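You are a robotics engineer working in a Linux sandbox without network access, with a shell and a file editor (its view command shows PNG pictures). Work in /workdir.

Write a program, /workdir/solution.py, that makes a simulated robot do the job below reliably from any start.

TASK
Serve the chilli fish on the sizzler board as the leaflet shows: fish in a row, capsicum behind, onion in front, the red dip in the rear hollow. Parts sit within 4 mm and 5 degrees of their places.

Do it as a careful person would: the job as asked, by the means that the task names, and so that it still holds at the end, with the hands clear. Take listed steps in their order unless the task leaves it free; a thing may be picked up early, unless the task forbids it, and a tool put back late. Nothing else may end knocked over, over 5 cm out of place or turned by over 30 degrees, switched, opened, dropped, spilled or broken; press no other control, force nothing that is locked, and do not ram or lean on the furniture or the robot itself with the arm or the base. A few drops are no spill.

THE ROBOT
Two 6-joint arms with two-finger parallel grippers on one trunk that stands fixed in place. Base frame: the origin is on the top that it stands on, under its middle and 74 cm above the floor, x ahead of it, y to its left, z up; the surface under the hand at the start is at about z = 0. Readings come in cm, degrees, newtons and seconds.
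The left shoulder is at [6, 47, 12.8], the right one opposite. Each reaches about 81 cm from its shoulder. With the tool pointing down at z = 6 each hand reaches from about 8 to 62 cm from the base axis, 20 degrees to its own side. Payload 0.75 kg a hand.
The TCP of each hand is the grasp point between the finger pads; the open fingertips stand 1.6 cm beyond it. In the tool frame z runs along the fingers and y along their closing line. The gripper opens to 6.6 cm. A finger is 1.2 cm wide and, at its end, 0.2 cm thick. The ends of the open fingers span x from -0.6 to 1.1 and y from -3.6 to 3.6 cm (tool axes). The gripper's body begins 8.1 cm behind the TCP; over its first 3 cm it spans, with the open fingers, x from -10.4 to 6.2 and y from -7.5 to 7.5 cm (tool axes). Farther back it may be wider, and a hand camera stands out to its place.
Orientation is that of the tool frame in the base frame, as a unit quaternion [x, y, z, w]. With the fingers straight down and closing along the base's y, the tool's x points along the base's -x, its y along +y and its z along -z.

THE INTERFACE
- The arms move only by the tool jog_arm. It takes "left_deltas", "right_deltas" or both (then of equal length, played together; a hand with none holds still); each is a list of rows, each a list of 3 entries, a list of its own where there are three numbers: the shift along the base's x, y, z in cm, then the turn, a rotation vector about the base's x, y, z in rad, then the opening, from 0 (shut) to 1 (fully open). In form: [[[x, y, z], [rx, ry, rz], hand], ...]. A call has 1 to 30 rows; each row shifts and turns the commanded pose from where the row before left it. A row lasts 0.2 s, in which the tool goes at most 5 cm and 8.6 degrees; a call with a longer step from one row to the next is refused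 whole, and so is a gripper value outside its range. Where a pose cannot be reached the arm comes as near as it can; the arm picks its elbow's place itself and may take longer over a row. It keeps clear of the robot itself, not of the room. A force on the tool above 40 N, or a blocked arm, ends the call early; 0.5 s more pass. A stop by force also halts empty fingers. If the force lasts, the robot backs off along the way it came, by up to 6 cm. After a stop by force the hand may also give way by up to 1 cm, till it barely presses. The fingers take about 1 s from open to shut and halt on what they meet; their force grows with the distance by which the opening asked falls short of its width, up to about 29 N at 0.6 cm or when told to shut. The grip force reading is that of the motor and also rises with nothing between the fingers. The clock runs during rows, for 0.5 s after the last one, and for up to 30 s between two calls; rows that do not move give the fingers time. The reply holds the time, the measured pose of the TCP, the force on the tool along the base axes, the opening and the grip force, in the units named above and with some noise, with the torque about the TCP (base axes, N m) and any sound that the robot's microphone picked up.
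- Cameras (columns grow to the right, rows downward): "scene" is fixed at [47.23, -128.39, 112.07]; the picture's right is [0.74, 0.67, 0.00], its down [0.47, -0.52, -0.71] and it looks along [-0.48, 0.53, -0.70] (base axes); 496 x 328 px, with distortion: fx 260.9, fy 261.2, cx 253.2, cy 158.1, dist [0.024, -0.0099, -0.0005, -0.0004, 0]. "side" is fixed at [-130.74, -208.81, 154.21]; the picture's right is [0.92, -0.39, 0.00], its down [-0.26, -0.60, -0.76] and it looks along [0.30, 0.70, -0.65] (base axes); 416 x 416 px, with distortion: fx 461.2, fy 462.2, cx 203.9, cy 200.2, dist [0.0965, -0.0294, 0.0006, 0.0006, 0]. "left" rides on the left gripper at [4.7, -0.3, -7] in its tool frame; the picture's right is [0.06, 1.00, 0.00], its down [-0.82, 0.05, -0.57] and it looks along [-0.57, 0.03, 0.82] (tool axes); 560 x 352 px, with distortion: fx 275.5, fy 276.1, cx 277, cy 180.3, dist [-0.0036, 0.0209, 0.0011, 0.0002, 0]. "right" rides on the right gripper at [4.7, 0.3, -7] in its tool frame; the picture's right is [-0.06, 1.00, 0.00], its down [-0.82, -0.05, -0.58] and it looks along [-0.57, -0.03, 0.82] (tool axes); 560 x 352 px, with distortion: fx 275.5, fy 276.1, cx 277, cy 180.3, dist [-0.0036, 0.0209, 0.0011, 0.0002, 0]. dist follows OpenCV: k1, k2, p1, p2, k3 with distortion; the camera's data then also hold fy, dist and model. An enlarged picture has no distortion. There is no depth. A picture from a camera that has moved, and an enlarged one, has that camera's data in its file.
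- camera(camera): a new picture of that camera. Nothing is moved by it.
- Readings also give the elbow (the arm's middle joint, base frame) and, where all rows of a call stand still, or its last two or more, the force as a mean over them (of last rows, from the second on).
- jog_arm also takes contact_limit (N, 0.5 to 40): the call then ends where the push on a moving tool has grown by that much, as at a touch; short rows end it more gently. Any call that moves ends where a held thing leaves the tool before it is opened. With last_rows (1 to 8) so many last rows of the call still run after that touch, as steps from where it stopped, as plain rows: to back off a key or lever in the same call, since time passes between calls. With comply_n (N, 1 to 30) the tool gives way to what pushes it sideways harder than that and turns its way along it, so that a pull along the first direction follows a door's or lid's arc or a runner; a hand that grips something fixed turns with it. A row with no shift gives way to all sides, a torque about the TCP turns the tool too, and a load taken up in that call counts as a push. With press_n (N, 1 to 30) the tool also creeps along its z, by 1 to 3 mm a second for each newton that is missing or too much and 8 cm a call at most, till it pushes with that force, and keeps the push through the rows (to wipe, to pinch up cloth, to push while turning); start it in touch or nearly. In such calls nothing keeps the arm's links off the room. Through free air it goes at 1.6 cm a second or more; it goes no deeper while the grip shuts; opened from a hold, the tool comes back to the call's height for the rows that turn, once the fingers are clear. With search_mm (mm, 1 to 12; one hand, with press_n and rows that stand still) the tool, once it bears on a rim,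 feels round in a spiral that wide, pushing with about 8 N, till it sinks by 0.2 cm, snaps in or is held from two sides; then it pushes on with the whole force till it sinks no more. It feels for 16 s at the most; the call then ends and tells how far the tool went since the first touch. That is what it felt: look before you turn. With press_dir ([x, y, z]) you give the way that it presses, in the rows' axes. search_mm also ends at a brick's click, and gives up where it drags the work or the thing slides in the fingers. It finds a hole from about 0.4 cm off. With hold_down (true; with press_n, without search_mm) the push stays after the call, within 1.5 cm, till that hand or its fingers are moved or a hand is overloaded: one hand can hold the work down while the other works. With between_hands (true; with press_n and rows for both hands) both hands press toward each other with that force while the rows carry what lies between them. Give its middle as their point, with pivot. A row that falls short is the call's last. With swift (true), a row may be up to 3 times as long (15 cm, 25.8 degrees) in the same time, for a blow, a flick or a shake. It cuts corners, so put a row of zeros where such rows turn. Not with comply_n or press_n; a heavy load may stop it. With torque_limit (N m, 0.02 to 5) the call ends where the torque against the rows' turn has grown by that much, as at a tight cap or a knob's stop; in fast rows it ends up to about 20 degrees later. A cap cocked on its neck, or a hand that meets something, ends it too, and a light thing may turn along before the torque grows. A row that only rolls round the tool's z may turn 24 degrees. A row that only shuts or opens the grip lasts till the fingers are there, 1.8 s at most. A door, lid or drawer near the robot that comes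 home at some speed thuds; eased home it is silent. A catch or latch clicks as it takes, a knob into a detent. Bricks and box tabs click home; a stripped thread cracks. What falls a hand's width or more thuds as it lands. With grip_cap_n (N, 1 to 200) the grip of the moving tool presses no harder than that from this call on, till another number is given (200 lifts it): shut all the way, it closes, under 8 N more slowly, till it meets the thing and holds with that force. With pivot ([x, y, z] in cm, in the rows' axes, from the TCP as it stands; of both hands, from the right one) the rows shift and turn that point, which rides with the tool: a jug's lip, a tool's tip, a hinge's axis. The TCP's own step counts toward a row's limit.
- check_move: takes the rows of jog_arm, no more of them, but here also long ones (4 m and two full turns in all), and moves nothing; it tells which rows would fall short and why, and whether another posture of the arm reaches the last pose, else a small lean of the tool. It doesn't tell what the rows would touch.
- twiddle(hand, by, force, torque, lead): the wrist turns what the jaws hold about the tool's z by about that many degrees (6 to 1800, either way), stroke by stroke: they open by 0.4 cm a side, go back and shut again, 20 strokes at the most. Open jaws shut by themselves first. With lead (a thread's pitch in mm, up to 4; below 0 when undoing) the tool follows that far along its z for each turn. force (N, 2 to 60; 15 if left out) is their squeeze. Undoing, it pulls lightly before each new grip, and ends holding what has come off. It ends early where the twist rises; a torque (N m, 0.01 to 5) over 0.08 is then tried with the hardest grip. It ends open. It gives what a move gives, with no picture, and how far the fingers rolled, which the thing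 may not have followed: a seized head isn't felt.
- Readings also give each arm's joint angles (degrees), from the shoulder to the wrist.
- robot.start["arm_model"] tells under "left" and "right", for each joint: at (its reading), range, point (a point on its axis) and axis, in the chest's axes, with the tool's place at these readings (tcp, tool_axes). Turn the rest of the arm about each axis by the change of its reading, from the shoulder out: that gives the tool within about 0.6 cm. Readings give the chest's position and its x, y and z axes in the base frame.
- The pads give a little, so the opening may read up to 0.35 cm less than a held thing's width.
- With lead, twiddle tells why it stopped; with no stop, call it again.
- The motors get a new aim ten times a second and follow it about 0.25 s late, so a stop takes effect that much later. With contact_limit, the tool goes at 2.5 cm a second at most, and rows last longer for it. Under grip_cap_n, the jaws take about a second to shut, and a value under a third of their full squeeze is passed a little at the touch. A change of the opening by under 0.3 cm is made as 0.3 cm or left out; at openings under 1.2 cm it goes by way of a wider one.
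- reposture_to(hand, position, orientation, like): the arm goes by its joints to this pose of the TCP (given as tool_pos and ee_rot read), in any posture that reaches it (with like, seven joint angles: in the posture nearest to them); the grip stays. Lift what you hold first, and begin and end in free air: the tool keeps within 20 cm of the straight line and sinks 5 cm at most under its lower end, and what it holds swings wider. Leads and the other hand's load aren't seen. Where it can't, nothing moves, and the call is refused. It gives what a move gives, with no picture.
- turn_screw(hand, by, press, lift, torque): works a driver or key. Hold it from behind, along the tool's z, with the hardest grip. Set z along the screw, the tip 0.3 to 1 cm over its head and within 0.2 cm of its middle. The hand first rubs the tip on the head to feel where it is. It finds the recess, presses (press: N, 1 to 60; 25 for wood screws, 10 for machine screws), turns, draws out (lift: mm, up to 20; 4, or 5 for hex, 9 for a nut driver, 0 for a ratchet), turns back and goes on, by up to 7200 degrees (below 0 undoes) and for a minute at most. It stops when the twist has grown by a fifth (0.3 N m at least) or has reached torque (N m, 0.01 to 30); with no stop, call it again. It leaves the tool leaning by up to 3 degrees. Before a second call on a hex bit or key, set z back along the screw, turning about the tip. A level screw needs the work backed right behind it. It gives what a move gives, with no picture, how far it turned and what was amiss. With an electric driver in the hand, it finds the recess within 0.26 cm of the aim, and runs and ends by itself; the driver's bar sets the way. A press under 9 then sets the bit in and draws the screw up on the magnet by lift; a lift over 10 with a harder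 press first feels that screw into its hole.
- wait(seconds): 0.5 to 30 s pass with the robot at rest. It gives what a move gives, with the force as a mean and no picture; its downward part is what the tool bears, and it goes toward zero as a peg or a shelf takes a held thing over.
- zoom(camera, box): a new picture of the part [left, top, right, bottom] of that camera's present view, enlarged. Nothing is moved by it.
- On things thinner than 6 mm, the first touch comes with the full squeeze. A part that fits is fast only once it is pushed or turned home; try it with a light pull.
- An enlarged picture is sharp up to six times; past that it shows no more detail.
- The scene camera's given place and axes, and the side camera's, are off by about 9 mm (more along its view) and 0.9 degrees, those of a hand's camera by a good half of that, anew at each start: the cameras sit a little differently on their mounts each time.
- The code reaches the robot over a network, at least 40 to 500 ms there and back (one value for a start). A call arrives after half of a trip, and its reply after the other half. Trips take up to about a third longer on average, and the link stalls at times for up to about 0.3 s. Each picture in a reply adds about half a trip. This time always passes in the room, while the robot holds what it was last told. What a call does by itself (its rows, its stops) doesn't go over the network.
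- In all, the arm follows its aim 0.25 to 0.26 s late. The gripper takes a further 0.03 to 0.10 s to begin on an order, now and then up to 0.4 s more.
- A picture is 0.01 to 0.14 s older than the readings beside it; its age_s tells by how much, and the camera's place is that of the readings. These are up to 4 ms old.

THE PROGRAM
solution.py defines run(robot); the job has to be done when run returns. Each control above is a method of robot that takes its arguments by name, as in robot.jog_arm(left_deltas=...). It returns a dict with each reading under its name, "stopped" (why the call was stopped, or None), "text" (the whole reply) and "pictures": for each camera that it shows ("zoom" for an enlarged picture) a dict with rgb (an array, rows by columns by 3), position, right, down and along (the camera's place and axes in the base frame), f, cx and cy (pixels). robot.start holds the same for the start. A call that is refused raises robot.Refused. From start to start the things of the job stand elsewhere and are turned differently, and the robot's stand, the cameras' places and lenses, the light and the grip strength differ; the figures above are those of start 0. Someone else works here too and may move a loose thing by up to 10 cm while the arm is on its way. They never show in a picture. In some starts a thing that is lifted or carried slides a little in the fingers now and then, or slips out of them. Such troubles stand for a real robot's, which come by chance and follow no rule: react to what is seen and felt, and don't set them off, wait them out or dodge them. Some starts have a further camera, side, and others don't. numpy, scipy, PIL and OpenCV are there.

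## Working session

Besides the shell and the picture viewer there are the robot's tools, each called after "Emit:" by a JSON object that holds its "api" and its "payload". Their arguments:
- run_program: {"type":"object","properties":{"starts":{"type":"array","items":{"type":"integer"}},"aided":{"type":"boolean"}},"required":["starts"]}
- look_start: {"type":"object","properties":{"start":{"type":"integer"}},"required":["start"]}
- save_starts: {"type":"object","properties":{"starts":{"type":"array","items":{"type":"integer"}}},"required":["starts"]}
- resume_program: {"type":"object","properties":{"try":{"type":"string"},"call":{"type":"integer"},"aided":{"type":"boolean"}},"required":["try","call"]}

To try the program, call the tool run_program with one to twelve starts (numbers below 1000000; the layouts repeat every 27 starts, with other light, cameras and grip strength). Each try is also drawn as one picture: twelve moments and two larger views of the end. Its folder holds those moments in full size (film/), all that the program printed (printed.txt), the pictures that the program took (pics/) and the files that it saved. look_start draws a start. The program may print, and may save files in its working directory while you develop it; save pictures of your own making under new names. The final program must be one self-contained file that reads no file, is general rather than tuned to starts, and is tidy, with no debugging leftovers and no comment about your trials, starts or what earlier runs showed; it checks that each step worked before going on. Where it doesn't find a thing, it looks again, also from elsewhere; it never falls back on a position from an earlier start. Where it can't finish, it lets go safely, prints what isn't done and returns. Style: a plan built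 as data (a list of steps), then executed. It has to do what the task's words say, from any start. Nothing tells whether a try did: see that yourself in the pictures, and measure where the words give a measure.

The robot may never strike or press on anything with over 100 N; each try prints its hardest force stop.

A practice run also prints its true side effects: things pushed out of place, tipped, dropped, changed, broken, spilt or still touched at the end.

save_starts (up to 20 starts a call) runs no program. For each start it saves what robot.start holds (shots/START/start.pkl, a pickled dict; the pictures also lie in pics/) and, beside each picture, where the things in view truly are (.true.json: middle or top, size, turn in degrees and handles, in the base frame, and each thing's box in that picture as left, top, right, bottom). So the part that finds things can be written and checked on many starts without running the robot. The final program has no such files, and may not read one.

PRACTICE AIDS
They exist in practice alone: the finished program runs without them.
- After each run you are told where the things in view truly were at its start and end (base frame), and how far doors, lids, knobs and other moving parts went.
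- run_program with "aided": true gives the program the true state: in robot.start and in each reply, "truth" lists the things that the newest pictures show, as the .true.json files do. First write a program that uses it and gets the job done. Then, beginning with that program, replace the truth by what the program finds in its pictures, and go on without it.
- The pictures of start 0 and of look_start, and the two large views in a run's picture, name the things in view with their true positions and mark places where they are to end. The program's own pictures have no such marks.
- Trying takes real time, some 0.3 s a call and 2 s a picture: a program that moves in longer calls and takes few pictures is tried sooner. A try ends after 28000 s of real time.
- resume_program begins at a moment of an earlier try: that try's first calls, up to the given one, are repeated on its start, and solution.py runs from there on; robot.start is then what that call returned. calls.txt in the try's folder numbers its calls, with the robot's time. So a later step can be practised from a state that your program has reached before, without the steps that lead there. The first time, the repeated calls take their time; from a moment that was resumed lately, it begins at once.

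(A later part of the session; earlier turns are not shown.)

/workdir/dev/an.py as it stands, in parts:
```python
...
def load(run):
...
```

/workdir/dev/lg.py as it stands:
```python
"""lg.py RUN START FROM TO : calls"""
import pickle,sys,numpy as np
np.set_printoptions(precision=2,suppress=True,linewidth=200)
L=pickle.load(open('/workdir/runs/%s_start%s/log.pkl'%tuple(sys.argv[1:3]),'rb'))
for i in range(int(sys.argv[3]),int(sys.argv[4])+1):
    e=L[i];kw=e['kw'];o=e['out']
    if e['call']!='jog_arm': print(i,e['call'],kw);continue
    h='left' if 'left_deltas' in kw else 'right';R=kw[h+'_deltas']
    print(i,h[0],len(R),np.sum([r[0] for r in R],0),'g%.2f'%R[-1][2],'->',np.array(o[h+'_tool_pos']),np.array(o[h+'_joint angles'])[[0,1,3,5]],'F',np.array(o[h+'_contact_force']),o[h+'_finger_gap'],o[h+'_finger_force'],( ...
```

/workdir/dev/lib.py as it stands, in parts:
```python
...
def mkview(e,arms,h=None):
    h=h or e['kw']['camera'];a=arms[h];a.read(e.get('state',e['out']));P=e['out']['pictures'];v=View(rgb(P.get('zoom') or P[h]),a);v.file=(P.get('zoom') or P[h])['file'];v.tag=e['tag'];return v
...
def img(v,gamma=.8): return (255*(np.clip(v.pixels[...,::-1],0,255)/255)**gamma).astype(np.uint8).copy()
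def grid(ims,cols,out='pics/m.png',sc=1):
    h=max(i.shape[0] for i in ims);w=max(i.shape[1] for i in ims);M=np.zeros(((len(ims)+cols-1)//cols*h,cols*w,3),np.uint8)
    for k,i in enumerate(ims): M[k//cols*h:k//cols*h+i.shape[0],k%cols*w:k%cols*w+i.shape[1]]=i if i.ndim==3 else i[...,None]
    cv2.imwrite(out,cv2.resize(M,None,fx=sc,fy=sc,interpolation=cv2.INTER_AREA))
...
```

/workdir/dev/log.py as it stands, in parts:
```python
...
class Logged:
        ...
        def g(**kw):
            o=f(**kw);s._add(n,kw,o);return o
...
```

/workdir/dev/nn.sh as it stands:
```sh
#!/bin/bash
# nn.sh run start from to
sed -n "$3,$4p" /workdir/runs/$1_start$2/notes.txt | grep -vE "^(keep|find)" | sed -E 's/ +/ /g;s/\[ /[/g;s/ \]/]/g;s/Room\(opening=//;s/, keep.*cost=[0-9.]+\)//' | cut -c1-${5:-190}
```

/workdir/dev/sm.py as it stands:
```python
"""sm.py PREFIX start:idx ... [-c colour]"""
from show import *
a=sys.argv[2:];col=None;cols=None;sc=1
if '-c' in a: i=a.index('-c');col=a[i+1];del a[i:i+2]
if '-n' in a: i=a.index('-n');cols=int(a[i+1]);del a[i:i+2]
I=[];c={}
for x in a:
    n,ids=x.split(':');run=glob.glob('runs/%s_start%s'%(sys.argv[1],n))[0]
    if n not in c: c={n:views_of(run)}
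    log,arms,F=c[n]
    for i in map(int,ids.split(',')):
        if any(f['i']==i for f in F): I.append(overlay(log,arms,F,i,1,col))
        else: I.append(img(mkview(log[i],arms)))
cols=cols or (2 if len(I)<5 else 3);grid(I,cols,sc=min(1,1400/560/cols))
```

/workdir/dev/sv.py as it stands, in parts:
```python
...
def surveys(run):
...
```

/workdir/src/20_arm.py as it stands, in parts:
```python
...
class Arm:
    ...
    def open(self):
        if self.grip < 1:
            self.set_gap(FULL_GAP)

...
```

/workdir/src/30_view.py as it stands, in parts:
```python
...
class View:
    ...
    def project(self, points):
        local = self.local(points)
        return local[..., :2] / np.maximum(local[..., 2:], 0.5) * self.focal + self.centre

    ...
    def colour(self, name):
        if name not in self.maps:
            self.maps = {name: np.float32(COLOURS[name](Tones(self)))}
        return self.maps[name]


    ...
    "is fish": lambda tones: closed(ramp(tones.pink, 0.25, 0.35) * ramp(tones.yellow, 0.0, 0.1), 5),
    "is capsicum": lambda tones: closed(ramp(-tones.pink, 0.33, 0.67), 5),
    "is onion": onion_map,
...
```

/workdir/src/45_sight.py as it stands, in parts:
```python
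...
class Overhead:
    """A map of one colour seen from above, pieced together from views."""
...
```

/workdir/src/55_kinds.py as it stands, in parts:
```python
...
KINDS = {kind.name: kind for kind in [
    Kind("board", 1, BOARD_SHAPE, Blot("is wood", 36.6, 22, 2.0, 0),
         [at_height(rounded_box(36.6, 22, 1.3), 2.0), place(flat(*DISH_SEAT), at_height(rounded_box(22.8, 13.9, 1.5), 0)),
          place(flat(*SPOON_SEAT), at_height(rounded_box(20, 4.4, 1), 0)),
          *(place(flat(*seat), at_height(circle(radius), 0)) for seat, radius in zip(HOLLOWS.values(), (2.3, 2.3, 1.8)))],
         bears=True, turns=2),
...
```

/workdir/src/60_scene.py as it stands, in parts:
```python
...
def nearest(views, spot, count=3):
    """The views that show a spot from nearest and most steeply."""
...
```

```bash
cd /workdir && dev/nn.sh 019 9 233 242 150; dev/nn.sh 019 9 255 275 150; dev/nn.sh 019 10 935 945 150; dev/nn.sh 019 21 368 378 150;  cat dev/show.py
```

```text
CHECK fish 0 38.50 -9.5 t=632 far
LEG right [0. 0.2 1.3] 4.55 tip 0.90 lean 29 cost 7.9 [34.38 -29.96] -> [37.27 8.43 1.9] 4 tilt 0
 home fish 0.89 51 0.02 [34.4 -29.99 0.46] -4.9 TRUE-est [0.1 -0.03 -0.09] yaw 0.4 tilt 0 pic 304
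 home fish 0.91 45 0.01 [34.37 -30.02 0.43] -4.6 TRUE-est [0.14 -0. -0.05] yaw 0.1 tilt 0 pic 308
 home fish 0.91 40 0.01 [34.39 -29.95 0.39] -4.6 TRUE-est [0.11 -0.08 -0.02] yaw 0.1 tilt 0 pic 310
 at 0.7 [0. 0.02 0.09 0. -0.01 0.] [0.2 -0.1 1.2]
 shut 4.44 4.55 4.70
GO FAILED 314 [-0.21 -0.02 -0.23 -0.36 0.28 -0.09] [34.31 -30.26 3.89] [0.5 1.1 -0.2] 0.0 [13.66 2.36 132.64 44.15 43.16 75.66]
TROUBLE fish the right arm was stopped (stopped in row 3 (right hand): the held thing left the tool; the commanded pose is now the measured one)
 measure dish 0.99 97 0.03 [37.35 8.44 1.41] -85.5 TRUE-est [-0.16 0.05 0.09] yaw 1.0 tilt 0 pic 347
CHECK dish 0 0.16 -1.0 t=721 (-0.1 0.0 0.0|0|0)
 align tray 0.99 62 0.15 [-0.01 0.14 -0.03 0.05 0.13 -0.07]
 measure fish 0.91 47 0.01 [26.99 -29.69 0.46] 15.3 TRUE-est [0.23 -0.1 -0.08] yaw 0.2 tilt 0 pic 351
CHECK fish 0 39.48 10.3 t=737 far
LEG right [0. 0.2 1.3] 4.55 tip 0.90 lean 29 cost 7.9 [26.99 -29.7] -> [37.27 8.42 1.9] 4 tilt 0
 home fish 0.88 55 0.02 [27.01 -29.72 0.46] 15.1 TRUE-est [0.21 -0.07 -0.08] yaw 0.4 tilt 0 pic 353
 home fish 0.92 44 0.01 [26.98 -29.71 0.41] 15.6 TRUE-est [0.23 -0.08 -0.04] yaw -0.2 tilt 0 pic 357
 home fish 0.89 40 0.01 [26.99 -29.73 0.39] 15.3 TRUE-est [0.23 -0.07 -0.01] yaw 0.2 tilt 0 pic 360
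 at 0.7 [0.06 0.09 -0.07 0. -0. 0.] [-0.9 -0.2 1.]
 shut 4.44 4.55 4.10
 feel 1 0.95 33 0.01 [-0.13 -0.13 -0.1 0.05 0.62 0.3] tilt 0.5 gap 4.44 TRUE-est [0.19 -0.15 0.02] yaw 0.0 tilt 0 pic 364
 feel 1 0.93 33 0.01 [-0.15 -0.13 -0.12 0.05 0.2 0.2] tilt 0.1 gap 4.44 TRUE-est [-0.13 -0.15 -0.17] yaw 0.4 tilt 1 pic 366
 align dish 0.92 27 0.05 [0.13 0.23 0.38 0.22 0.02 0.18]
 put [0.3 0.34 -0.83 0.16 -0.18 0.18] 0.01
 feel 1 0.92 33 0.01 [-0.15 -0.13 -0.11 0.3 -0.42 0.] tilt 0.6 gap 4.44 TRUE-est [-0.04 0.1 0.18] yaw 0.6 tilt 1 pic 368
 align dish 0.96 24 0.06 [0.01 -0. 0.03 0.05 -0.08 0.04]
 put [0.07 -0.05 -0.73 0.29 -0.25 0.1] 0.03
 feel 1 0.93 33 0.01 [-0.15 -0.13 -0.12 -0.03 0.41 0.21] tilt 0.3 gap 4.44 TRUE-est [-0.12 0.09 0.25] yaw 0.2 tilt 1 pic 370
 align dish 0.97 24 0.06 [0.01 -0.01 -0.01 -0.01 -0.09 0.02]
 put [0.01 -0.09 -0.78 0.16 -0.05 -0.27] 0.00
 measure onion 0.97 38 0.02 [33.21 -12.84 0.42] 178.9 TRUE-est [0.15 -0.05 0.03] yaw -0.5 tilt 0 pic 1367
CHECK onion 1 26.18 -96.5 t=2177 far
LEG left [0. 0.25 0.8] 3.60 tip 0.65 lean 29 cost 8.4 [33.21 -12.84] -> [32.32 13.33 1.9] -84 tilt 0
 home onion 0.98 38 0.03 [33.7 -12.91 0.4] 178.9 TRUE-est [-0.33 0.02 0.05] yaw -0.5 tilt 0 pic 1370
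 home onion 0.97 38 0.02 [33.19 -12.79 0.41] 179.2 TRUE-est [0.18 -0.09 0.04] yaw -0.8 tilt 0 pic 1374
 home onion 0.97 38 0.01 [33.22 -12.84 0.4] 179.1 TRUE-est [0.15 -0.05 0.05] yaw -0.8 tilt 0 pic 1376
 at 0.7 [0.05 0.09 -0.12 0. 0. 0.01] [-2.4 4. -0.3]
 shut 3.54 3.60 3.80
GO FAILED 1380 [-0.01 -0.03 -0.3 0.26 0.15 -0.08] [33.16 -12.57 3.83] [-0.6 2.5 1.3] 0.3307054689341391 [63.62 51.6 49.37 11.38 52.22 142.53]
TROUBLE onion the left arm was stopped (stopped in row 3 (left hand): the held thing left the tool; the commanded pose is now the measured one)
 home capsicum 0.95 38 0.02 [31.46 -6.24 1.98] -118.1 TRUE-est [-0.01 0. 0.07] yaw -0.7 tilt 0 pic 484
 align dish 0.66 14 0.09 [0.04 0.07 0.03 0.01 -0.09 0.1]
 align board 0.98 35 0.14 [-0.03 -0.05 0.03 -0.03 -0.13 -0.09]
 home capsicum 0.89 38 0.02 [31.45 -6.28 1.97] -118.2 TRUE-est [0. 0.04 0.08] yaw -0.6 tilt 0 pic 488
 align dish 0.47 10 0.10 [0. 0.04 0.03 0.08 -0.05 -0.03]
 align board 0.98 33 0.14 [0. 0.01 0.02 0.03 -0.14 -0.02]
 home capsicum 0.88 38 0.02 [31.45 -6.27 1.95] -118.1 TRUE-est [0. 0.04 0.1] yaw -0.6 tilt 0 pic 491
 at 0.7 [-0.04 -0.06 -0.05 0. -0. -0.] [0.3 0. 1.6]
 shut 3.50 3.60 3.40
GO FAILED 495 [0.03 0.1 -0.36 0.3 0.16 -0.18] [31.31 -6.08 5.3] [0.3 -3. -1.] 0.05334698305667745 [69.53 41.14 62.83 -15.87 61.83 -131.28]
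TROUBLE capsicum the left arm was stopped (stopped in row 3 (left hand): the held thing left the tool; the commanded pose is now the measured one)
from lib import *
def views_of(run):
    log=load(run);arms=mkarms(log);F=pickle.load(open(run+'/fits.pkl','rb'));return log,arms,F
def view_at(log,arms,f):
    e=log[f['i']];a=arms[e['kw']['camera']];a.mount=f['mount'];v=mkview(e,arms);v.frame=f['frame'];v.tool=f['tool']
    for h in f['others']: pass
    return v
def shape_of(f):
    sh=KINDS[f['kind']].shape
    if f.get('trace'): t=Trace.__new__(Trace);t.points,t.normals=f['trace'];t.colour=sh.colour;return t
    return sh
def overlay(log,arms,F,i,k=1,col=None):
    fs=[f for f in F if f['i']==i];v=view_at(log,arms,fs[0])
    im=img(v) if col is None else cv2.cvtColor(np.uint8(np.clip(v.colour(col),0,1)*255),cv2.COLOR_GRAY2BGR)
    im=cv2.resize(im,None,fx=k,fy=k,interpolation=cv2.INTER_CUBIC)
    for f in fs:
        v.frame=f['frame'];sh=shape_of(f);fr=f['found'][0];P,N=sh.outline(v,fr)
        mask=np.zeros(v.hidden.shape,np.uint8)
        for h in f['others']: cv2.fillConvexPoly(mask,np.int32(np.clip(h,-20000,20000)),1)
        m=match_outline(sh,v,fr,4,np.maximum(v.hidden,cv2.dilate(mask,np.ones((5,5),np.uint8))))
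        dots(im,v.project(place(fr,P)),(255,80,0),k);dots(im,m.pixels,(0,255,0),k)
    cv2.putText(im,str(i),(5,18),0,.6,(255,255,255),2);return im
if __name__=='__main__':
    run=sorted(glob.glob('runs/*'+sys.argv[1]))[-1];log,arms,F=views_of(run)
    I=[int(x) for x in sys.argv[2:]];grid([overlay(log,arms,F,i) for i in I],2 if len(I)>1 else 1)
```

```bash
cd /workdir && python3 dev/lg.py 019 9 309 316; python3 dev/lg.py 019 9 361 364; python3 dev/lg.py 019 21 492 497; python3 - <<'E'
import pickle,numpy as np
L=pickle.load(open('/workdir/runs/019_start9/log.pkl','rb'))
for i in (313,363):
    print(np.round([r[0] for r in L[i]['kw']['right_deltas']],2).tolist()); print(L[i]['out']['text'][:400].replace('\n',' | '))
for i in range(310,322):
    T=L[i]['out'].get('truth') or []
    print(i,L[i]['call'],[(t['centre'],t['yaw'],t['tilt']) for t in T if 'fish' in t['name'] and abs(t['centre'][0]-34.3)<2.5 and abs(t['centre'][1]+30)<2.5])
E
python3 dev/sm.py 019 9:310,364 21:491 10:1376
```

```text
309 r 7 [-0.18 -0.14 -1.79] g0.90 -> [ 34.44 -30.45   2.88] [ 13.6   3.9 133.6  41.4] F [0.9 0.3 1.1] 6.06 0.0 
310 camera {'camera': 'right'}
311 r 6 [-0.04  0.2  -0.39] g0.90 -> [ 34.45 -30.36   2.4 ] [ 13.8   4.8 133.8  40.6] F [ 0.2 -0.1  1.2] 6.06 0.2 
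312 r 3 [0 0 0] g0.00 -> [ 34.41 -30.3    2.31] [ 13.8   4.9 133.8  40.6] F [-0.3 -0.4  3.3] 4.44 4.7 
313 r 3 [0.58 0.17 2.64] g0.00 -> [ 34.63 -30.26   4.07] [ 13.7   2.4 132.7  43.1] F [ 0.5  1.1 -0.2] 3.15 0.7 stopped in row 3 (right hand): the held thing left the tool;
314 r 3 [0 0 0] g0.77 -> [ 34.66 -30.23   4.09] [ 13.7   2.4 132.7  43.1] F [-0.6  0.2  0.5] 5.01 0.1 
315 r 3 [0 0 0] g0.77 -> [ 34.66 -30.24   4.09] [ 13.7   2.4 132.7  43.1] F [ 0.5 -0.3  0.3] 5.01 0.0 
316 r 6 [0.42 0.14 6.17] g0.77 -> [ 34.74 -30.16   9.34] [ 13.7  -4.7 128.5  51.4] F [ 0.5  0.  -2.2] 5.01 0.0 
361 r 6 [ 0.12 -0.13 -0.32] g0.90 -> [ 27.17 -30.11   2.51] [ 17.2  -0.8 140.9  47.1] F [-0.9 -0.2  1. ] 6.0 0.0 
362 r 3 [0 0 0] g0.00 -> [ 27.16 -30.14   2.43] [ 17.   -0.5 140.9  47.3] F [-1.5 -1.6  2.2] 4.44 4.1 
363 r 3 [0.54 0.19 2.37] g0.00 -> [ 27.29 -30.09   3.95] [ 17.   -3.1 139.8  49.9] F [-0.7 -0.1 -2.5] 4.44 3.7 
364 camera {'camera': 'right'}
492 l 6 [-0.14  0.31 -0.68] g0.76 -> [30.91 -5.89  3.87] [69.4 42.1 64.2 59.9] F [0.3 0.  1.6] 5.0 0.0 
493 l 3 [0 0 0] g0.00 -> [30.98 -5.9   3.71] [69.4 42.2 64.4 59.5] F [ 0.  -0.4  3.9] 3.5 3.4 
494 l 3 [ 0.14 -0.46  4.37] g0.00 -> [30.93 -6.01  5.52] [69.5 41.1 62.8 61.8] F [ 0.3 -3.  -1. ] 2.47 0.1 stopped in row 3 (left hand): the held thing left the tool; 
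495 l 3 [0 0 0] g0.62 -> [30.95 -6.01  5.55] [69.5 41.1 62.8 61.8] F [ 0.  -0.7  0.1] 4.08 0.1 
496 l 3 [0 0 0] g0.62 -> [30.95 -6.    5.55] [69.5 41.1 62.8 61.8] F [ 0.2 -0.5 -0.3] 4.08 0.0 
497 l 6 [-0.01 -0.21  7.93] g0.62 -> [31.04 -6.28 11.59] [69.5 38.3 56.4 69.4] F [-0.3  1.6 -1.7] 4.08 0.1 
[[0.6, 0.17, 1.87], [-0.02, -0.0, 0.78], [0.0, 0.0, 0.0]]
t: 653.1 | left_tool_pos: [25.31, 39.71, 23.0] | left_ee_rot: [0.003, 0.999, -0.025, -0.019] | left_contact_force: [1.5, -0.2, -0.3] | left_ft_torque: [0.0, -0.01, -0.01] | left_finger_gap: 6.6 | left_finger_force: 0.1 | left_joint angles: [17.4, -28.2, 0.0, 116.5, 3.5, 93.0, 17.1] | left_elbow: [-2.5, 49.72, 42.09] | right_tool_pos: [34.63, -30.26, 4.07] | right_ee_rot: [0.709, 0.655, 0.196, -0.173] | right_contact_fo
[[0.56, 0.19, 1.6], [-0.02, 0.0, 0.78], [0.0, 0.0, 0.0]]
t: 758.6 | left_tool_pos: [25.47, 39.56, 23.25] | left_ee_rot: [0.0, 0.999, -0.027, -0.019] | left_contact_force: [0.7, 0.1, 0.1] | left_ft_torque: [-0.02, 0.02, 0.0] | left_finger_gap: 6.6 | left_finger_force: 0.0 | left_joint angles: [17.5, -27.9, 0.0, 115.8, 3.6, 93.3, 17.5] | left_elbow: [-2.39, 49.58, 42.11] | right_tool_pos: [27.29, -30.09, 3.95] | right_ee_rot: [0.588, 0.767, 0.158, -0.204] | right_contact_force
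310 camera [([34.5, -30.0, 1.6], -5.0, 0)]
311 jog_arm [([34.5, -30.0, 1.6], -5.0, 0)]
312 jog_arm [([34.4, -30.0, 1.6], -5.0, 0)]
313 jog_arm [([34.7, -30.3, 1.6], -22.0, 0)]
314 jog_arm [([34.7, -30.4, 1.6], -29.0, 0)]
315 jog_arm [([34.7, -30.4, 1.6], -29.0, 0)]
316 jog_arm [([34.7, -30.4, 1.6], -29.0, 0)]
317 jog_arm [([34.7, -30.4, 1.6], -29.0, 0)]
318 jog_arm [([34.7, -30.4, 1.6], -29.0, 0)]
319 camera [([34.7, -30.4, 1.6], -29.0, 0)]
320 jog_arm [([34.7, -30.4, 1.6], -29.0, 0)]
321 camera [([34.7, -30.4, 1.6], -29.0, 0)]
```

View /workdir/pics/m.png

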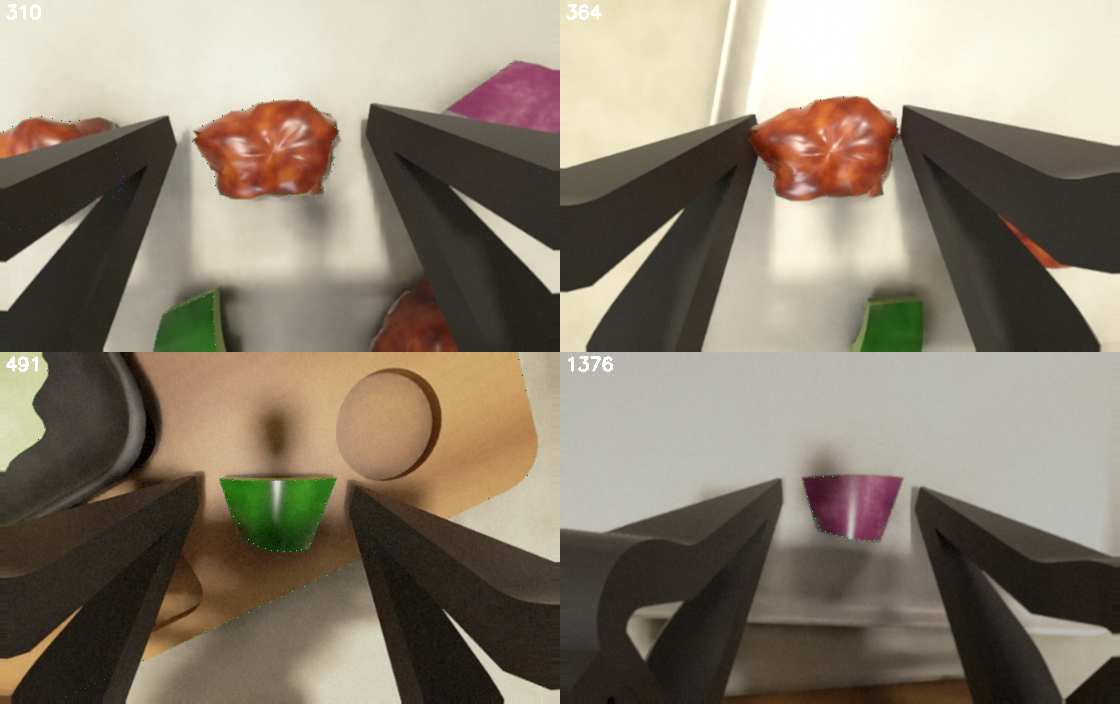

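```bash
cd /workdir/dev && cat > g1.py <<'E'
from lib import *
from scipy.spatial import ConvexHull
def hullf(P):
    return ConvexHull(P).equations
def ymax(E,xz,sg):
    # greatest sg*y of hull over (x,z) points
    a=E[:,1]*sg;r=-(xz@E[:,[0,2]].T+E[:,3]);up=np.where(a>1e-6,r/np.where(a>1e-6,a,1),9).min(1);lo=np.where(a<-1e-6,r/np.where(a<-1e-6,a,1),-9).max(1)
    return np.where(up>lo,up,-9)
P=KINDS['fish'].shape.points
for sg in(1,-1):
    i=np.argsort(-sg*P[:,0])[:8];print(P[i])
for sg in(1,-1):
    i=np.argsort(-sg*P[:,1])[:8];print(P[i])
E=hullf(P[:,[1,0,2]]);g=np.stack(np.meshgrid(np.arange(-1.2,1.3,.2),np.arange(2.2,.3,-.2)),-1)
for sg in(1,-1): print(np.round(ymax(E,g.reshape(-1,2),sg).reshape(g.shape[:2]),2))
E
cd .. && python3 dev/g1.py
```

```text
[[2.173 0.514 0.579]
 [2.156 0.269 0.607]
 [2.128 0.504 0.969]
 [2.113 1.07  0.487]
 [2.073 0.748 0.567]
 [2.054 0.258 0.987]
 [2.036 0.256 0.24 ]
 [2.035 0.735 0.964]]
[[-2.327  0.552  1.669]
 [-2.301  0.287  1.307]
 [-2.257  0.282  2.011]
 [-2.238  0.812  1.681]
 [-2.224  0.278  1.633]
 [-2.21   0.526  2.024]
 [-2.208  0.04   1.625]
 [-2.193  0.04   1.302]]
[[ 0.357  1.516  1.625]
 [-0.335  1.506  1.302]
 [ 0.01   1.491  1.613]
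 [ 0.01   1.478  1.299]
 [ 0.695  1.462  1.625]
 [ 0.344  1.46   1.299]
 [-0.323  1.459  1.609]
 [ 0.684  1.437  1.971]]
[[ 1.236 -1.581  0.916]
 [ 1.637 -1.469  0.908]
 [-0.716 -1.465  1.649]
 [-1.116 -1.449  1.673]
 [ 0.709 -1.41   1.633]
 [ 0.35  -1.408  1.617]
 [ 0.01  -1.396  1.609]
 [ 1.089 -1.387  0.55 ]]
[[-9.   -9.    1.13  1.4   1.56  1.66  1.72  1.76  1.76  1.74  1.63  1.44  1.2 ]
 [ 1.03  1.32  1.46  1.6   1.72  1.78  1.83  1.89  1.93  1.91  1.78  1.57  1.36]
 [ 1.28  1.47  1.62  1.75  1.82  1.88  1.93  1.97  2.    1.98  1.87  1.66  1.44]
 [ 1.43  1.6   1.74  1.85  1.9   1.95  1.99  2.01  2.03  2.02  1.95  1.74  1.52]
 [ 1.56  1.71  1.81  1.9   1.96  2.    2.02  2.04  2.06  2.05  2.    1.82  1.6 ]
 [ 1.67  1.77  1.86  1.95  2.    2.03  2.05  2.07  2.09  2.08  2.05  1.9   1.67]
 [ 1.73  1.82  1.91  2.    2.02  2.05  2.08  2.09  2.11  2.11  2.08  1.98  1.74]
 [ 1.74  1.83  1.91  1.97  2.02  2.07  2.1   2.12  2.14  2.14  2.11  2.06  1.8 ]
 [ 1.7   1.81  1.89  1.94  1.99  2.04  2.09  2.14  2.16  2.16  2.13  2.11  1.86]
 [ 1.59  1.73  1.8   1.86  1.92  1.98  2.02  2.07  2.1   2.11  2.1   2.08  1.75]]
[[-9.   -9.    0.71  1.08  1.44  1.64  1.82  1.96  1.98  1.76  1.3   0.48 -0.36]
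 [ 0.78  1.24  1.46  1.64  1.81  1.95  2.08  2.22  2.24  2.12  1.76  1.22  0.6 ]
 [ 1.44  1.64  1.81  1.94  2.02  2.09  2.17  2.25  2.29  2.26  2.08  1.6   1.04]
 [ 1.66  1.79  1.88  1.96  2.03  2.11  2.19  2.26  2.3   2.29  2.21  1.79  1.33]
 [ 1.62  1.77  1.86  1.94  2.02  2.11  2.19  2.27  2.29  2.22  2.12  1.74  1.31]
 [ 1.52  1.75  1.83  1.92  2.    2.09  2.17  2.25  2.22  2.14  2.03  1.67  1.26]
 [ 1.41  1.69  1.81  1.9   1.98  2.06  2.15  2.19  2.14  2.07  1.94  1.59  1.18]
 [ 1.29  1.61  1.77  1.88  1.96  2.04  2.11  2.11  2.07  1.99  1.84  1.5   1.06]
 [ 1.08  1.53  1.7   1.85  1.94  2.02  2.05  2.04  2.    1.92  1.75  1.41  0.83]
 [ 0.77  1.43  1.62  1.78  1.92  1.97  1.97  1.96  1.92  1.84  1.66  1.22  0.55]]
```

```bash
cd /workdir && sed -n 440,545p runs/019_start2/notes.txt | grep -vE "^keep|^find (board|tray|dish|fish|onion|spoon|lime|soy|chilli)" | sed -E 's/ +/ /g;s/\[ /[/g' | cut -c1-170 | tail -42; python3 - <<'E'
import pickle,numpy as np
L=pickle.load(open('/workdir/runs/019_start2/log.pkl','rb'))
seen=None
for i,e in enumerate(L):
    T=[(t['centre'],t['yaw'],t['tilt']) for t in e['out'].get('truth') or [] if 'caps' in t['name']]
    if len(T)==2 and T!=seen and i>500: print(i,T);seen=T
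E
```

```text
 feel 1 0.98 20 0.05 [-0.04 -0.1 -0.13 -1.18 -1.54 -0.36] tilt 2.1 gap 2.19 TRUE-est [-0.1 0.21 0.18] yaw -1.1 tilt 0 pic 678
 align dish 0.63 17 0.11 [0.04 -0.04 0.01 0.07 -0.01 -0.15]
 align board 0.99 27 0.18 [-0.06 0.03 -0.01 0.04 0.09 0.15]
 put [0.03 0.04 -0.9 -0. 0.18 0. ] 0.07
 set [0.09 0.09 -0.03 -0.12 -0.05 -0.11] [0.3 0.4 1.6]
 align dish 0.88 20 0.08 [0.09 -0.01 0.01 0.06 0.05 -0.17]
 align board 0.99 60 0.10 [-0.03 -0.01 0. 0.04 -0.1 0.01]
 measure capsicum 0.95 38 0.02 [27.59 -1.41 1.94] 117.1 TRUE-est [-0.13 0.04 0.11] yaw -1.3 tilt 0 pic 686
 align dish 0.00 0 0.30 [0. 0. 0. 0. 0. 0.]
 align board 0.97 58 0.12 [-0.07 0.02 0.01 0.09 -0.11 0.12]
 measure capsicum 0.94 38 0.02 [27.59 -1.43 1.97] 117.0 TRUE-est [-0.13 0.07 0.08] yaw -1.2 tilt 0 pic 689
CHECK capsicum 1 23.32 -149.7 t=1228 far
LEG left [0. 0.25 0.8 ] 3.60 tip 0.35 lean 0 cost 5.3 [27.59 -1.42] -> [43.12 15.98 1.9 ] -93 tilt 0
 align dish 0.00 0 0.30 [0. 0. 0. 0. 0. 0.]
 align board 0.97 58 0.13 [-0.09 -0.01 0.01 -0.01 -0.08 -0.12]
 home capsicum 0.98 38 0.03 [27.65 -1.28 2.02] 117.1 TRUE-est [-0.2 -0.09 0.03] yaw -1.3 tilt 0 pic 693
 align dish 0.00 0 0.30 [0. 0. 0. 0. 0. 0.]
 align board 0.99 39 0.16 [-0.07 -0.13 0.04 -0.07 -0.01 0.01]
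 home capsicum 0.97 38 0.04 [27.67 -1.26 2.03] 117.1 TRUE-est [-0.21 -0.11 0.02] yaw -1.3 tilt 0 pic 697
 align dish 0.00 0 0.30 [0. 0. 0. 0. 0. 0.]
 align board 0.98 32 0.18 [-0.05 -0.12 0.05 -0.07 -0.05 -0.01]
 home capsicum 0.91 38 0.04 [27.64 -1.31 2. ] 117.1 TRUE-est [-0.19 -0.06 0.05] yaw -1.3 tilt 0 pic 699
 at Room(opening=0.7, keep=0.35, cost=0.0) [0.05 0.03 -0.05 0. -0.01 0. ] [1.1 -4. 0.5]
 shut 3.54 3.60 4.40
 feel 1 0.99 27 0.05 [0.01 0.03 -0.15 0.08 0.92 -1.22] tilt 0.8 gap 3.54 TRUE-est [-0.05 0.12 0.21] yaw -1.1 tilt 0 pic 703
 feel 1 0.86 28 0.07 [-0.13 -0.01 0.02 -0.27 1.37 -0.95] tilt 1.5 gap 3.54 TRUE-est [-0.02 -0.18 -0.06] yaw -1.4 tilt 1 pic 705
 align dish 0.98 30 0.05 [-0.04 0. 0.01 -0.07 -0.01 0.08]
 put [-0.03 0.08 -3.69 0.04 0.07 -0.34] 0.02
 feel 1 0.86 28 0.06 [-0.13 -0.01 0.03 -0.25 1.16 -1. ] tilt 1.5 gap 3.54 TRUE-est [-0.07 -0.2 -0.06] yaw -1.0 tilt 1 pic 707
 align dish 0.98 28 0.05 [0.01 0.02 0.01 -0.02 -0.01 0. ]
 put [0.06 0.02 -3.68 -0.21 -0.17 -0.06] 0.02
 feel 1 0.89 28 0.05 [-0.15 0.01 0.11 -0.49 0.93 -0.73] tilt 1.3 gap 3.54 TRUE-est [-0.02 -0.17 -0.06] yaw -1.2 tilt 1 pic 709
 align dish 0.87 18 0.07 [-0. 0.02 -0.01 0. -0.01 0.05]
 put [-0.01 -0.05 -1.02 -0.09 -0.17 -0.15] 0.02
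 set [-0.03 -0.03 -0.09 0.14 0.17 -0.14] [-0.5 0.8 5.1]
 align dish 0.98 29 0.05 [-0.01 -0.02 -0. -0.01 0. -0.05]
 measure capsicum 0.97 38 0.02 [43.26 15.93 1.93] -93.3 TRUE-est [-0.05 -0.06 0.02] yaw -0.9 tilt 0 pic 717
CHECK capsicum 2 0.15 -0.1 t=1283 (-0.0 0.1 0.0|-1|0)
 align dish 0.00 0 0.30 [0. 0. 0. 0. 0. 0.]
 align board 0.99 39 0.30 [0.16 -0.01 0.03 -0.06 -0.09 0.07]
 measure capsicum 0.00 38 0.60 [13.6 0.4 0. ] 40.0 TRUE-est [21.18 -22.8 0.65] yaw -46.2 tilt 90 pic 719
TROUBLE capsicum the capsicum is not where it was
501 [([41.9, -22.2, 1.3], -73.0, 0), ([42.1, -28.7, 1.3], -98.0, 0)]
591 [([41.9, -22.2, 2.7], -73.0, 0), ([42.1, -28.7, 1.3], -98.0, 0)]
593 [([35.0, -22.2, 2.7], 2.0, 80), ([42.1, -28.7, 1.3], -98.0, 0)]
595 [([34.9, -22.3, 2.7], 2.0, 80), ([42.1, -28.7, 1.3], -98.0, 0)]
597 [([34.9, -22.3, 2.6], 2.0, 80), ([42.1, -28.7, 1.3], -98.0, 0)]
599 [([35.0, -22.3, 2.6], 2.0, 80), ([42.1, -28.7, 1.3], -98.0, 0)]
601 [([34.8, -22.4, 1.9], 2.0, 80), ([42.1, -28.7, 1.3], -98.0, 0)]
602 [([34.6, -22.4, 1.5], -6.0, 90), ([42.1, -28.7, 1.3], -98.0, 0)]
669 [([34.6, -22.4, 1.5], -6.0, 90), ([42.1, -28.7, 1.2], -99.0, 0)]
670 [([34.6, -22.4, 1.5], -6.0, 90), ([42.1, -28.7, 2.7], -99.0, 0)]
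672 [([34.6, -22.4, 1.5], -6.0, 90), ([27.3, -1.2, 4.2], 115.0, 1)]
674 [([34.6, -22.4, 1.5], -6.0, 90), ([27.3, -1.3, 4.2], 116.0, 1)]
676 [([34.6, -22.4, 1.5], -6.0, 90), ([27.2, -1.3, 4.1], 116.0, 0)]
677 [([34.6, -22.4, 1.5], -6.0, 90), ([27.3, -1.3, 3.9], 116.0, 0)]
679 [([34.6, -22.4, 1.5], -6.0, 90), ([27.4, -1.2, 3.8], 116.0, 0)]
680 [([34.6, -22.4, 1.5], -6.0, 90), ([27.4, -1.3, 3.8], 116.0, 0)]
681 [([34.6, -22.4, 1.5], -6.0, 90), ([27.2, -1.4, 3.1], 116.0, 0)]
682 [([34.6, -22.4, 1.5], -6.0, 90), ([27.2, -1.4, 2.9], 116.0, 0)]
701 [([34.6, -22.4, 1.5], -6.0, 90), ([27.2, -1.2, 2.9], 115.0, 0)]
702 [([34.6, -22.4, 1.5], -6.0, 90), ([27.2, -1.2, 4.2], 115.0, 0)]
703 [([34.6, -22.4, 1.5], -6.0, 90), ([27.2, -1.2, 4.3], 115.0, 0)]
704 [([34.6, -22.4, 1.5], -6.0, 90), ([42.8, 15.7, 6.4], -94.0, 1)]
706 [([34.6, -22.4, 1.5], -6.0, 90), ([42.7, 15.8, 6.4], -94.0, 1)]
708 [([34.6, -22.4, 1.5], -6.0, 90), ([42.8, 15.9, 3.7], -94.0, 1)]
710 [([34.6, -22.4, 1.5], -6.0, 90), ([42.9, 15.9, 3.0], -94.0, 1)]
711 [([34.6, -22.4, 1.5], -6.0, 90), ([42.8, 15.9, 3.1], -94.0, 0)]
712 [([34.6, -22.4, 1.5], -6.0, 90), ([42.9, 15.9, 2.7], -94.0, 0)]
713 [([34.6, -22.4, 1.5], -6.0, 90), ([42.9, 15.9, 2.8], -94.0, 0)]
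```

```bash
cd /workdir && sed -n 455,575p runs/019_start2/notes.txt | grep -E "capsicum|SURVEY" | sed -E 's/ +/ /g;s/\[ /[/g' | cut -c1-170 | grep -vE "home|CHECK" | head -30; echo; sed -n 524,620p runs/019_start10/notes.txt | grep -E "capsicum|SURVEY|LEG|shut|feel" | sed -E 's/ +/ /g;s/\[ /[/g' | cut -c1-170; python3 dev/sm.py 019 2:719
```

```text
TROUBLE capsicum spoiled
keep capsicum [0.3 0.9]
find capsicum 0.91 [42.8 -28.8] 0.90
find capsicum 0.44 [29.6 -67.2] 0.00
find capsicum 0.44 [30.4 37.6] 0.33
keep capsicum [0.2 0.9]
find capsicum 0.92 [42.8 -28.8] 0.90
find capsicum 0.42 [13.6 0.4] 0.00
find capsicum 0.32 [15.2 62.4] 0.00
SURVEY, missing []
 measure capsicum 0.95 38 0.02 [42.62 -28.88 0.36] -97.3 TRUE-est [-0.36 0.16 0.09] yaw -0.9 tilt 0 pic 660
 measure capsicum 0.95 38 0.02 [27.59 -1.41 1.94] 117.1 TRUE-est [-0.13 0.04 0.11] yaw -1.3 tilt 0 pic 686
 measure capsicum 0.94 38 0.02 [27.59 -1.43 1.97] 117.0 TRUE-est [-0.13 0.07 0.08] yaw -1.2 tilt 0 pic 689
 measure capsicum 0.97 38 0.02 [43.26 15.93 1.93] -93.3 TRUE-est [-0.05 -0.06 0.02] yaw -0.9 tilt 0 pic 717
 measure capsicum 0.00 38 0.60 [13.6 0.4 0. ] 40.0 TRUE-est [21.18 -22.8 0.65] yaw -46.2 tilt 90 pic 719
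TROUBLE capsicum the capsicum is not where it was
keep capsicum [0.95 0. ]
find capsicum 0.95 [43.2 16. ] 0.95
find capsicum 0.45 [30.4 38. ] 0.42
find capsicum 0.42 [29.6 66.4] 0.00
keep capsicum [0.94 0. ]
find capsicum 0.94 [43.2 16. ] 0.94
find capsicum 0.43 [13.2 0. ] 0.00
find capsicum 0.32 [15.2 62. ] 0.00
SURVEY, missing []
 measure capsicum 0.00 38 0.60 [13.2 0. 0. ] 0.0 TRUE-est [21.57 -22.4 0.65] yaw -6.2 tilt 90 pic 778
TROUBLE capsicum the capsicum is not where it was

TROUBLE capsicum spoiled
keep capsicum [0.9 0.33]
find capsicum 0.94 [39.6 23.2] 0.90
find capsicum 0.72 [26.4 -12.8] 0.44
find capsicum 0.44 [29.6 66.8] 0.00
keep capsicum [0.89 0.44]
find capsicum 0.94 [39.6 23.2] 0.86
find capsicum 0.73 [26.8 -12.8] 0.52
find capsicum 0.43 [13.6 -0.8] 0.00
SURVEY, missing []
 measure capsicum 0.59 38 0.02 [26.65 -12.6 0.36] 165.6 TRUE-est [0.16 -0.14 -0.01] yaw -171.8 tilt 171 pic 740
 examine capsicum best 0.78 tilt 164 upright 0.62 [26.86 -12.66 2.19] TRUE-est [0.17 -0.16 -0.17] yaw -154.8 tilt 171 pic 744
CHECK capsicum 0 30.13 77.1 t=1194 far
LEG right [0.1 -0.27 1.01] 3.50 tip 0.46 lean 14 cost 8.4 [26.55 -12.55] -> [33.32 -12.08 1.53] 0 tilt 66
 home capsicum 0.83 44 0.02 [26.53 -12.54 0.34] -6.5 TRUE-est [0.27 -0.2 -0.15] yaw 0.2 tilt 171 pic 746
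 home capsicum 0.89 52 0.02 [26.55 -12.46 0.34] -4.1 TRUE-est [0.25 -0.28 -0.15] yaw -2.2 tilt 171 pic 749
 home capsicum 0.86 46 0.02 [26.51 -12.54 0.42] -3.8 TRUE-est [0.29 -0.2 -0.23] yaw -2.5 tilt 171 pic 751
 shut 3.43 3.50 5.00
 feel 1 0.98 35 0.03 [0.04 0.03 -0.1 -0.41 -0.44 0.41] tilt 1.1 gap 3.43 TRUE-est [0.24 -0.26 -0.15] yaw -2.4 tilt 171 pic 755
 feel 1 0.91 35 0.09 [0.03 0.04 0.04 -0.37 0.14 0.76] tilt 64.7 gap 3.43 TRUE-est [0.29 -0.16 -0.44] yaw -9.0 tilt 116 pic 757
 feel 1 0.93 35 0.09 [0.01 0.04 0.04 0.18 0.62 1.01] tilt 66.5 gap 3.43 TRUE-est [0.27 -0.11 -0.43] yaw -7.9 tilt 114 pic 759
 feel 1 0.93 35 0.09 [0.02 0.04 0.04 -0.09 0.28 0.8 ] tilt 65.7 gap 3.43 TRUE-est [0.27 -0.13 -0.37] yaw -8.1 tilt 115 pic 761
 measure capsicum 0.14 38 0.04 [33.06 -13.36 0.41] 0.2 TRUE-est [0.36 -0.19 0.24] yaw -9.5 tilt 90 pic 770
TROUBLE capsicum the capsicum is not where it was
keep capsicum [0.92 0.35]
find capsicum 0.94 [39.6 23.2] 0.92
find capsicum 0.45 [29.6 66.8] 0.00
find capsicum 0.41 [29.6 -66.8] 0.00
keep capsicum [0.9 0.34]
find capsicum 0.94 [39.6 23.2] 0.89
find capsicum 0.42 [12.8 -0.8] 0.00
find capsicum 0.38 [10.8 -14.8] 0.00
SURVEY, missing []
 measure capsicum 0.00 38 0.60 [12.8 -0.8 0. ] 0.0 TRUE-est [20.61 -12.77 0.65] yaw -9.3 tilt 90 pic 830
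TROUBLE capsicum the capsicum is not where it was
keep capsicum [0.9 0. ]
find capsicum 0.95 [40. 23.2] 0.90
```

```bash
cd /workdir && cat dev/sv.py dev/y1.py; cat dev/an.py | head -30; python3 dev/sm.py 019 10:770,772,774 2:719
```

```text
"""surveys of a run against the truth"""
from lib import *
import lib,os
NOTES=[]
lib.note=lambda *a:NOTES.append(a)
def surveys(run):
    log=load(run);arms=mkarms(log);cam=[i for i,e in enumerate(log) if e['call']=='camera']
    SURVEYS=lib.SURVEYS if run[5:8]>'018' else [[(22, 12, 0, -12), (38, 16, 0, -6), (41, 34, 0, -6), (24, 32, 0, -12), (25, 52, 0, -12), (41, 52, 0, -6)]]
    def at(i):
        h=log[i]['kw']['camera'];p=np.array(log[i].get('state',log[i]['out'])[h+'_tool_pos'])*[1,1 if h=='left' else -1,1]
        for k,S in enumerate(SURVEYS):
            for j,s in enumerate(S):
                if np.hypot(p[0]-s[0],p[1]-s[1])<3 and abs(p[2]-22.5)<3: return h,k,j
    A=[at(i) for i in cam];G=[]
    for k in range(len(cam)-11):
        if A[k]==('left',0,0) and A[k+11]==('right',0,5) and A[k+5]==('left',0,5): G.append(cam[k:k+12])
    f=run+'/cal2.pkl'
    if not os.path.exists(f):
        M={}
        for x in pickle.load(open(run+'/fits.pkl','rb')): M[log[x['i']]['kw']['camera']]=x['mount']
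        l=[l for l in open(run+'/notes.txt') if l.startswith('board')][0];b=[np.radians(np.array(s.split(']')[0].split(),float)) for s in l.split('[')[-2:]]
        pickle.dump({h:(M[h],x) for h,x in zip(('left','right'),b)},open(f,'wb'))
    for h,c in pickle.load(open(f,'rb')).items(): arms[h].mount,arms[h].bias=c
    return log,arms,G
def truths(log,g):
    T=[]
    for i in g:
        for t in log[i]['out'].get('truth') or []:
            if not any(t['name']==u['name'] and np.linalg.norm(np.subtract(t['centre'],u['centre']))<1 for u in T): T.append(t)
    return T
def compare(S,T):
    s=''
    for k in KINDS.values():
        C=[t for t in T if k.name in t['name']];F=S.all(k.name)
        for t in C:
            d=[np.hypot(*(x.frame[:2,3]-t['centre'][:2])) for x in F]
            if not d or min(d)>1.5: s+=' MISS %s%s t%d'%(k.name,t['centre'],t['tilt']);continue
            x=F[np.argmin(d)];F.remove(x);y=wrap(yaw_of(x.frame)-t['yaw'],360/k.turns)
            if k.turns<3 and abs(y)>10: s+=' YAW %s%s %d t%d'%(k.name,t['centre'],y,t['tilt'])
            if abs(x.frame[2,3]-t['foot_top_z'][0])>.25: s+=' Z %s %.1f/%.1f'%(k.name,x.frame[2,3],t['foot_top_z'][0])
        for x in F:
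            if k.name!='tray': s+=' EXTRA %s%s'%(k.name,x.frame[:2,3].round(0))
    return s
if __name__=='__main__':
    for run in sorted(glob.glob('runs/%s*'%sys.argv[1])):
        log,arms,G=surveys(run);S=None;n=int(sys.argv[2]) if len(sys.argv)>2 else 3
        for k in sorted(set(np.linspace(0,len(G)-1,n).astype(int))):
            g=G[k];t0=time.time();S=Scene([mkview(log[i],arms) for i in g],S if len(sys.argv)>3 else None);print(run[-7:],k,g[0],'%.0fs'%(time.time()-t0),compare(S,truths(log,g)),flush=True)
from show import *
import lib,re
lib.note=lambda *a:None;lib.truly=lambda *a:''
import sv
run=glob.glob('runs/018*')[0];log,arms,G=sv.surveys(run);S=Scene([mkview(log[i],arms) for i in G[0]]);F=pickle.load(open(run+'/fits.pkl','rb'))
tb=[t for t in log[0]['out']['truth'] if 'board' in t['name']][0]
for l in open(run+'/notes.txt'):
    if not l.startswith('SEE'): continue
    i=int(l.split()[-1]);m=re.search(r'\] (-?[\d.]+) (\d+) \[',l);c=np.array(eval(re.search(r'\[.*?\]',l).group()));k=KINDS[l.split()[1]]
    if i not in(117,158,168,178,188,290,402,412,422,432,453): continue
    f=[f for f in F if f['i']==i][0];v=view_at(log,arms,f)
    t=Thing(k,flat(*c[:2],1.4));S.things.append(t);t0=time.time()
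    try:
        S.examine(t,[v]);s='upright' if t.upright else 'tilt %d z %.1f'%(tilt_of(t.kind.lie),t.kind.middle[2])
        s+=' %.0fs'%(time.time()-t0)
        if not t.upright:
            g=first_leg(S,list(arms.values()),t,None,[]);s+=' leg %.1f %s w%.1f -> %s tilt %d'%(g.cost,g.arm.side,g.grip.width,g.end.frame[:3,3],tilt_of(g.end.frame@t.kind.lie))
    except Trouble as e: s=e
    print(i,k.name,m.group(2),s,'%.0fs'%(time.time()-t0));S.things.remove(t)
import cv2,json,glob,pickle,numpy as np
from scipy.spatial.transform import Rotation as Rot
from scipy.ndimage import map_coordinates as mc, gaussian_filter as gf
from scipy.optimize import least_squares
np.set_printoptions(precision=3,suppress=True,linewidth=170)
def load(run):
    log=pickle.load(open(run+'/log.pkl','rb'))
    fs=[f for f in sorted(glob.glob(run+'/pics/*.png'),key=lambda f:int(f.split('/')[-1].split('_')[0])) if not f.split('/')[-1].startswith('000')]
    k=0;last=log[0]['out']
    for e in log[1:]:
        if 'left_tool_pos' in e['out']: last=e['out']
        e['state']=last
        for c,p in e['out']['pictures'].items():
            assert c in fs[k],(c,fs[k]);p['file']=fs[k];k+=1
    for c,p in log[0]['out']['pictures'].items(): p['file']=run+f'/pics/000_{c}.png'
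    return log
class Pic:
    def __init__(s,p):
        s.file=p['file'];im=cv2.imread(p['file'])[...,::-1].copy();s.f=p['f'];s.c=np.array([p['cx'],p['cy']])
        if 'dist' in p:
            K=np.array([[p['f'],0,p['cx']],[0,p['fy'],p['cy']],[0,0,1]]);K2=K.copy();K2[1,1]=p['f']
            m=cv2.initUndistortRectifyMap(K,np.array(p['dist'],float),None,K2,im.shape[1::-1],cv2.CV_32FC1)
            im=cv2.remap(im,*m,cv2.INTER_CUBIC,borderMode=cv2.BORDER_REPLICATE)
        s.rgb=im;s.R=Rot.from_matrix(np.array([p['right'],p['down'],p['along']]).T).as_matrix();s.p=np.array(p['position'],float)
        s.R0=s.R.copy();s.p0=s.p.copy()
    def proj(s,X,R=None,p=None):
        R=s.R if R is None else R;p=s.p if p is None else p
        c=(X-p)@R;return c[...,:2]/c[...,2:]*s.f+s.c
    def back(s,uv,z):
        uv=np.asarray(uv,float);d=np.concatenate([(uv-s.c)/s.f,np.ones(uv.shape[:-1]+(1,))],-1)@s.R.T
```

```bash
cd /workdir && cat > dev/y2.py <<'E'
from show import *
import lib
lib.note=lambda *a:None;lib.truly=lambda *a:''
import sv
I=[]
for run,after,c in(('runs/019_start2',602,(34.6,-22.4)),('runs/019_start10',775,(33.4,-13.5))):
    log,arms,G=sv.surveys(run);g=[g for g in G if g[0]>after][0];V=[mkview(log[i],arms) for i in g]
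    o=Overhead(V,'is capsicum',1.6);I.append(cv2.resize(np.uint8(np.c_[o.value.T*255].clip(0,255)),None,fx=1.5,fy=1.5))
    for v in nearest(V,np.r_[c,1.5],2):
        p=v.project(np.r_[c,1.5]).astype(int);im=np.pad(img(v),((60,60),(60,60),(0,0)))[p[1]:p[1]+120,p[0]:p[0]+120];m=np.pad(v.colour('is capsicum'),60)[p[1]:p[1]+120,p[0]:p[0]+120]
        I.append(cv2.resize(np.hstack([im,np.uint8(m*255)[...,None].repeat(3,2)]),None,fx=1.7,fy=1.7))
    F=pickle.load(open(run+'/fits.pkl','rb'))
for i in(770,772,774):
    if log[i]['call']=='camera': I.append(cv2.resize(img(mkview(log[i],arms)),None,fx=.6,fy=.6))
grid(I,3,sc=.85)
E
python3 dev/y2.py
```

```text
(no output)
```

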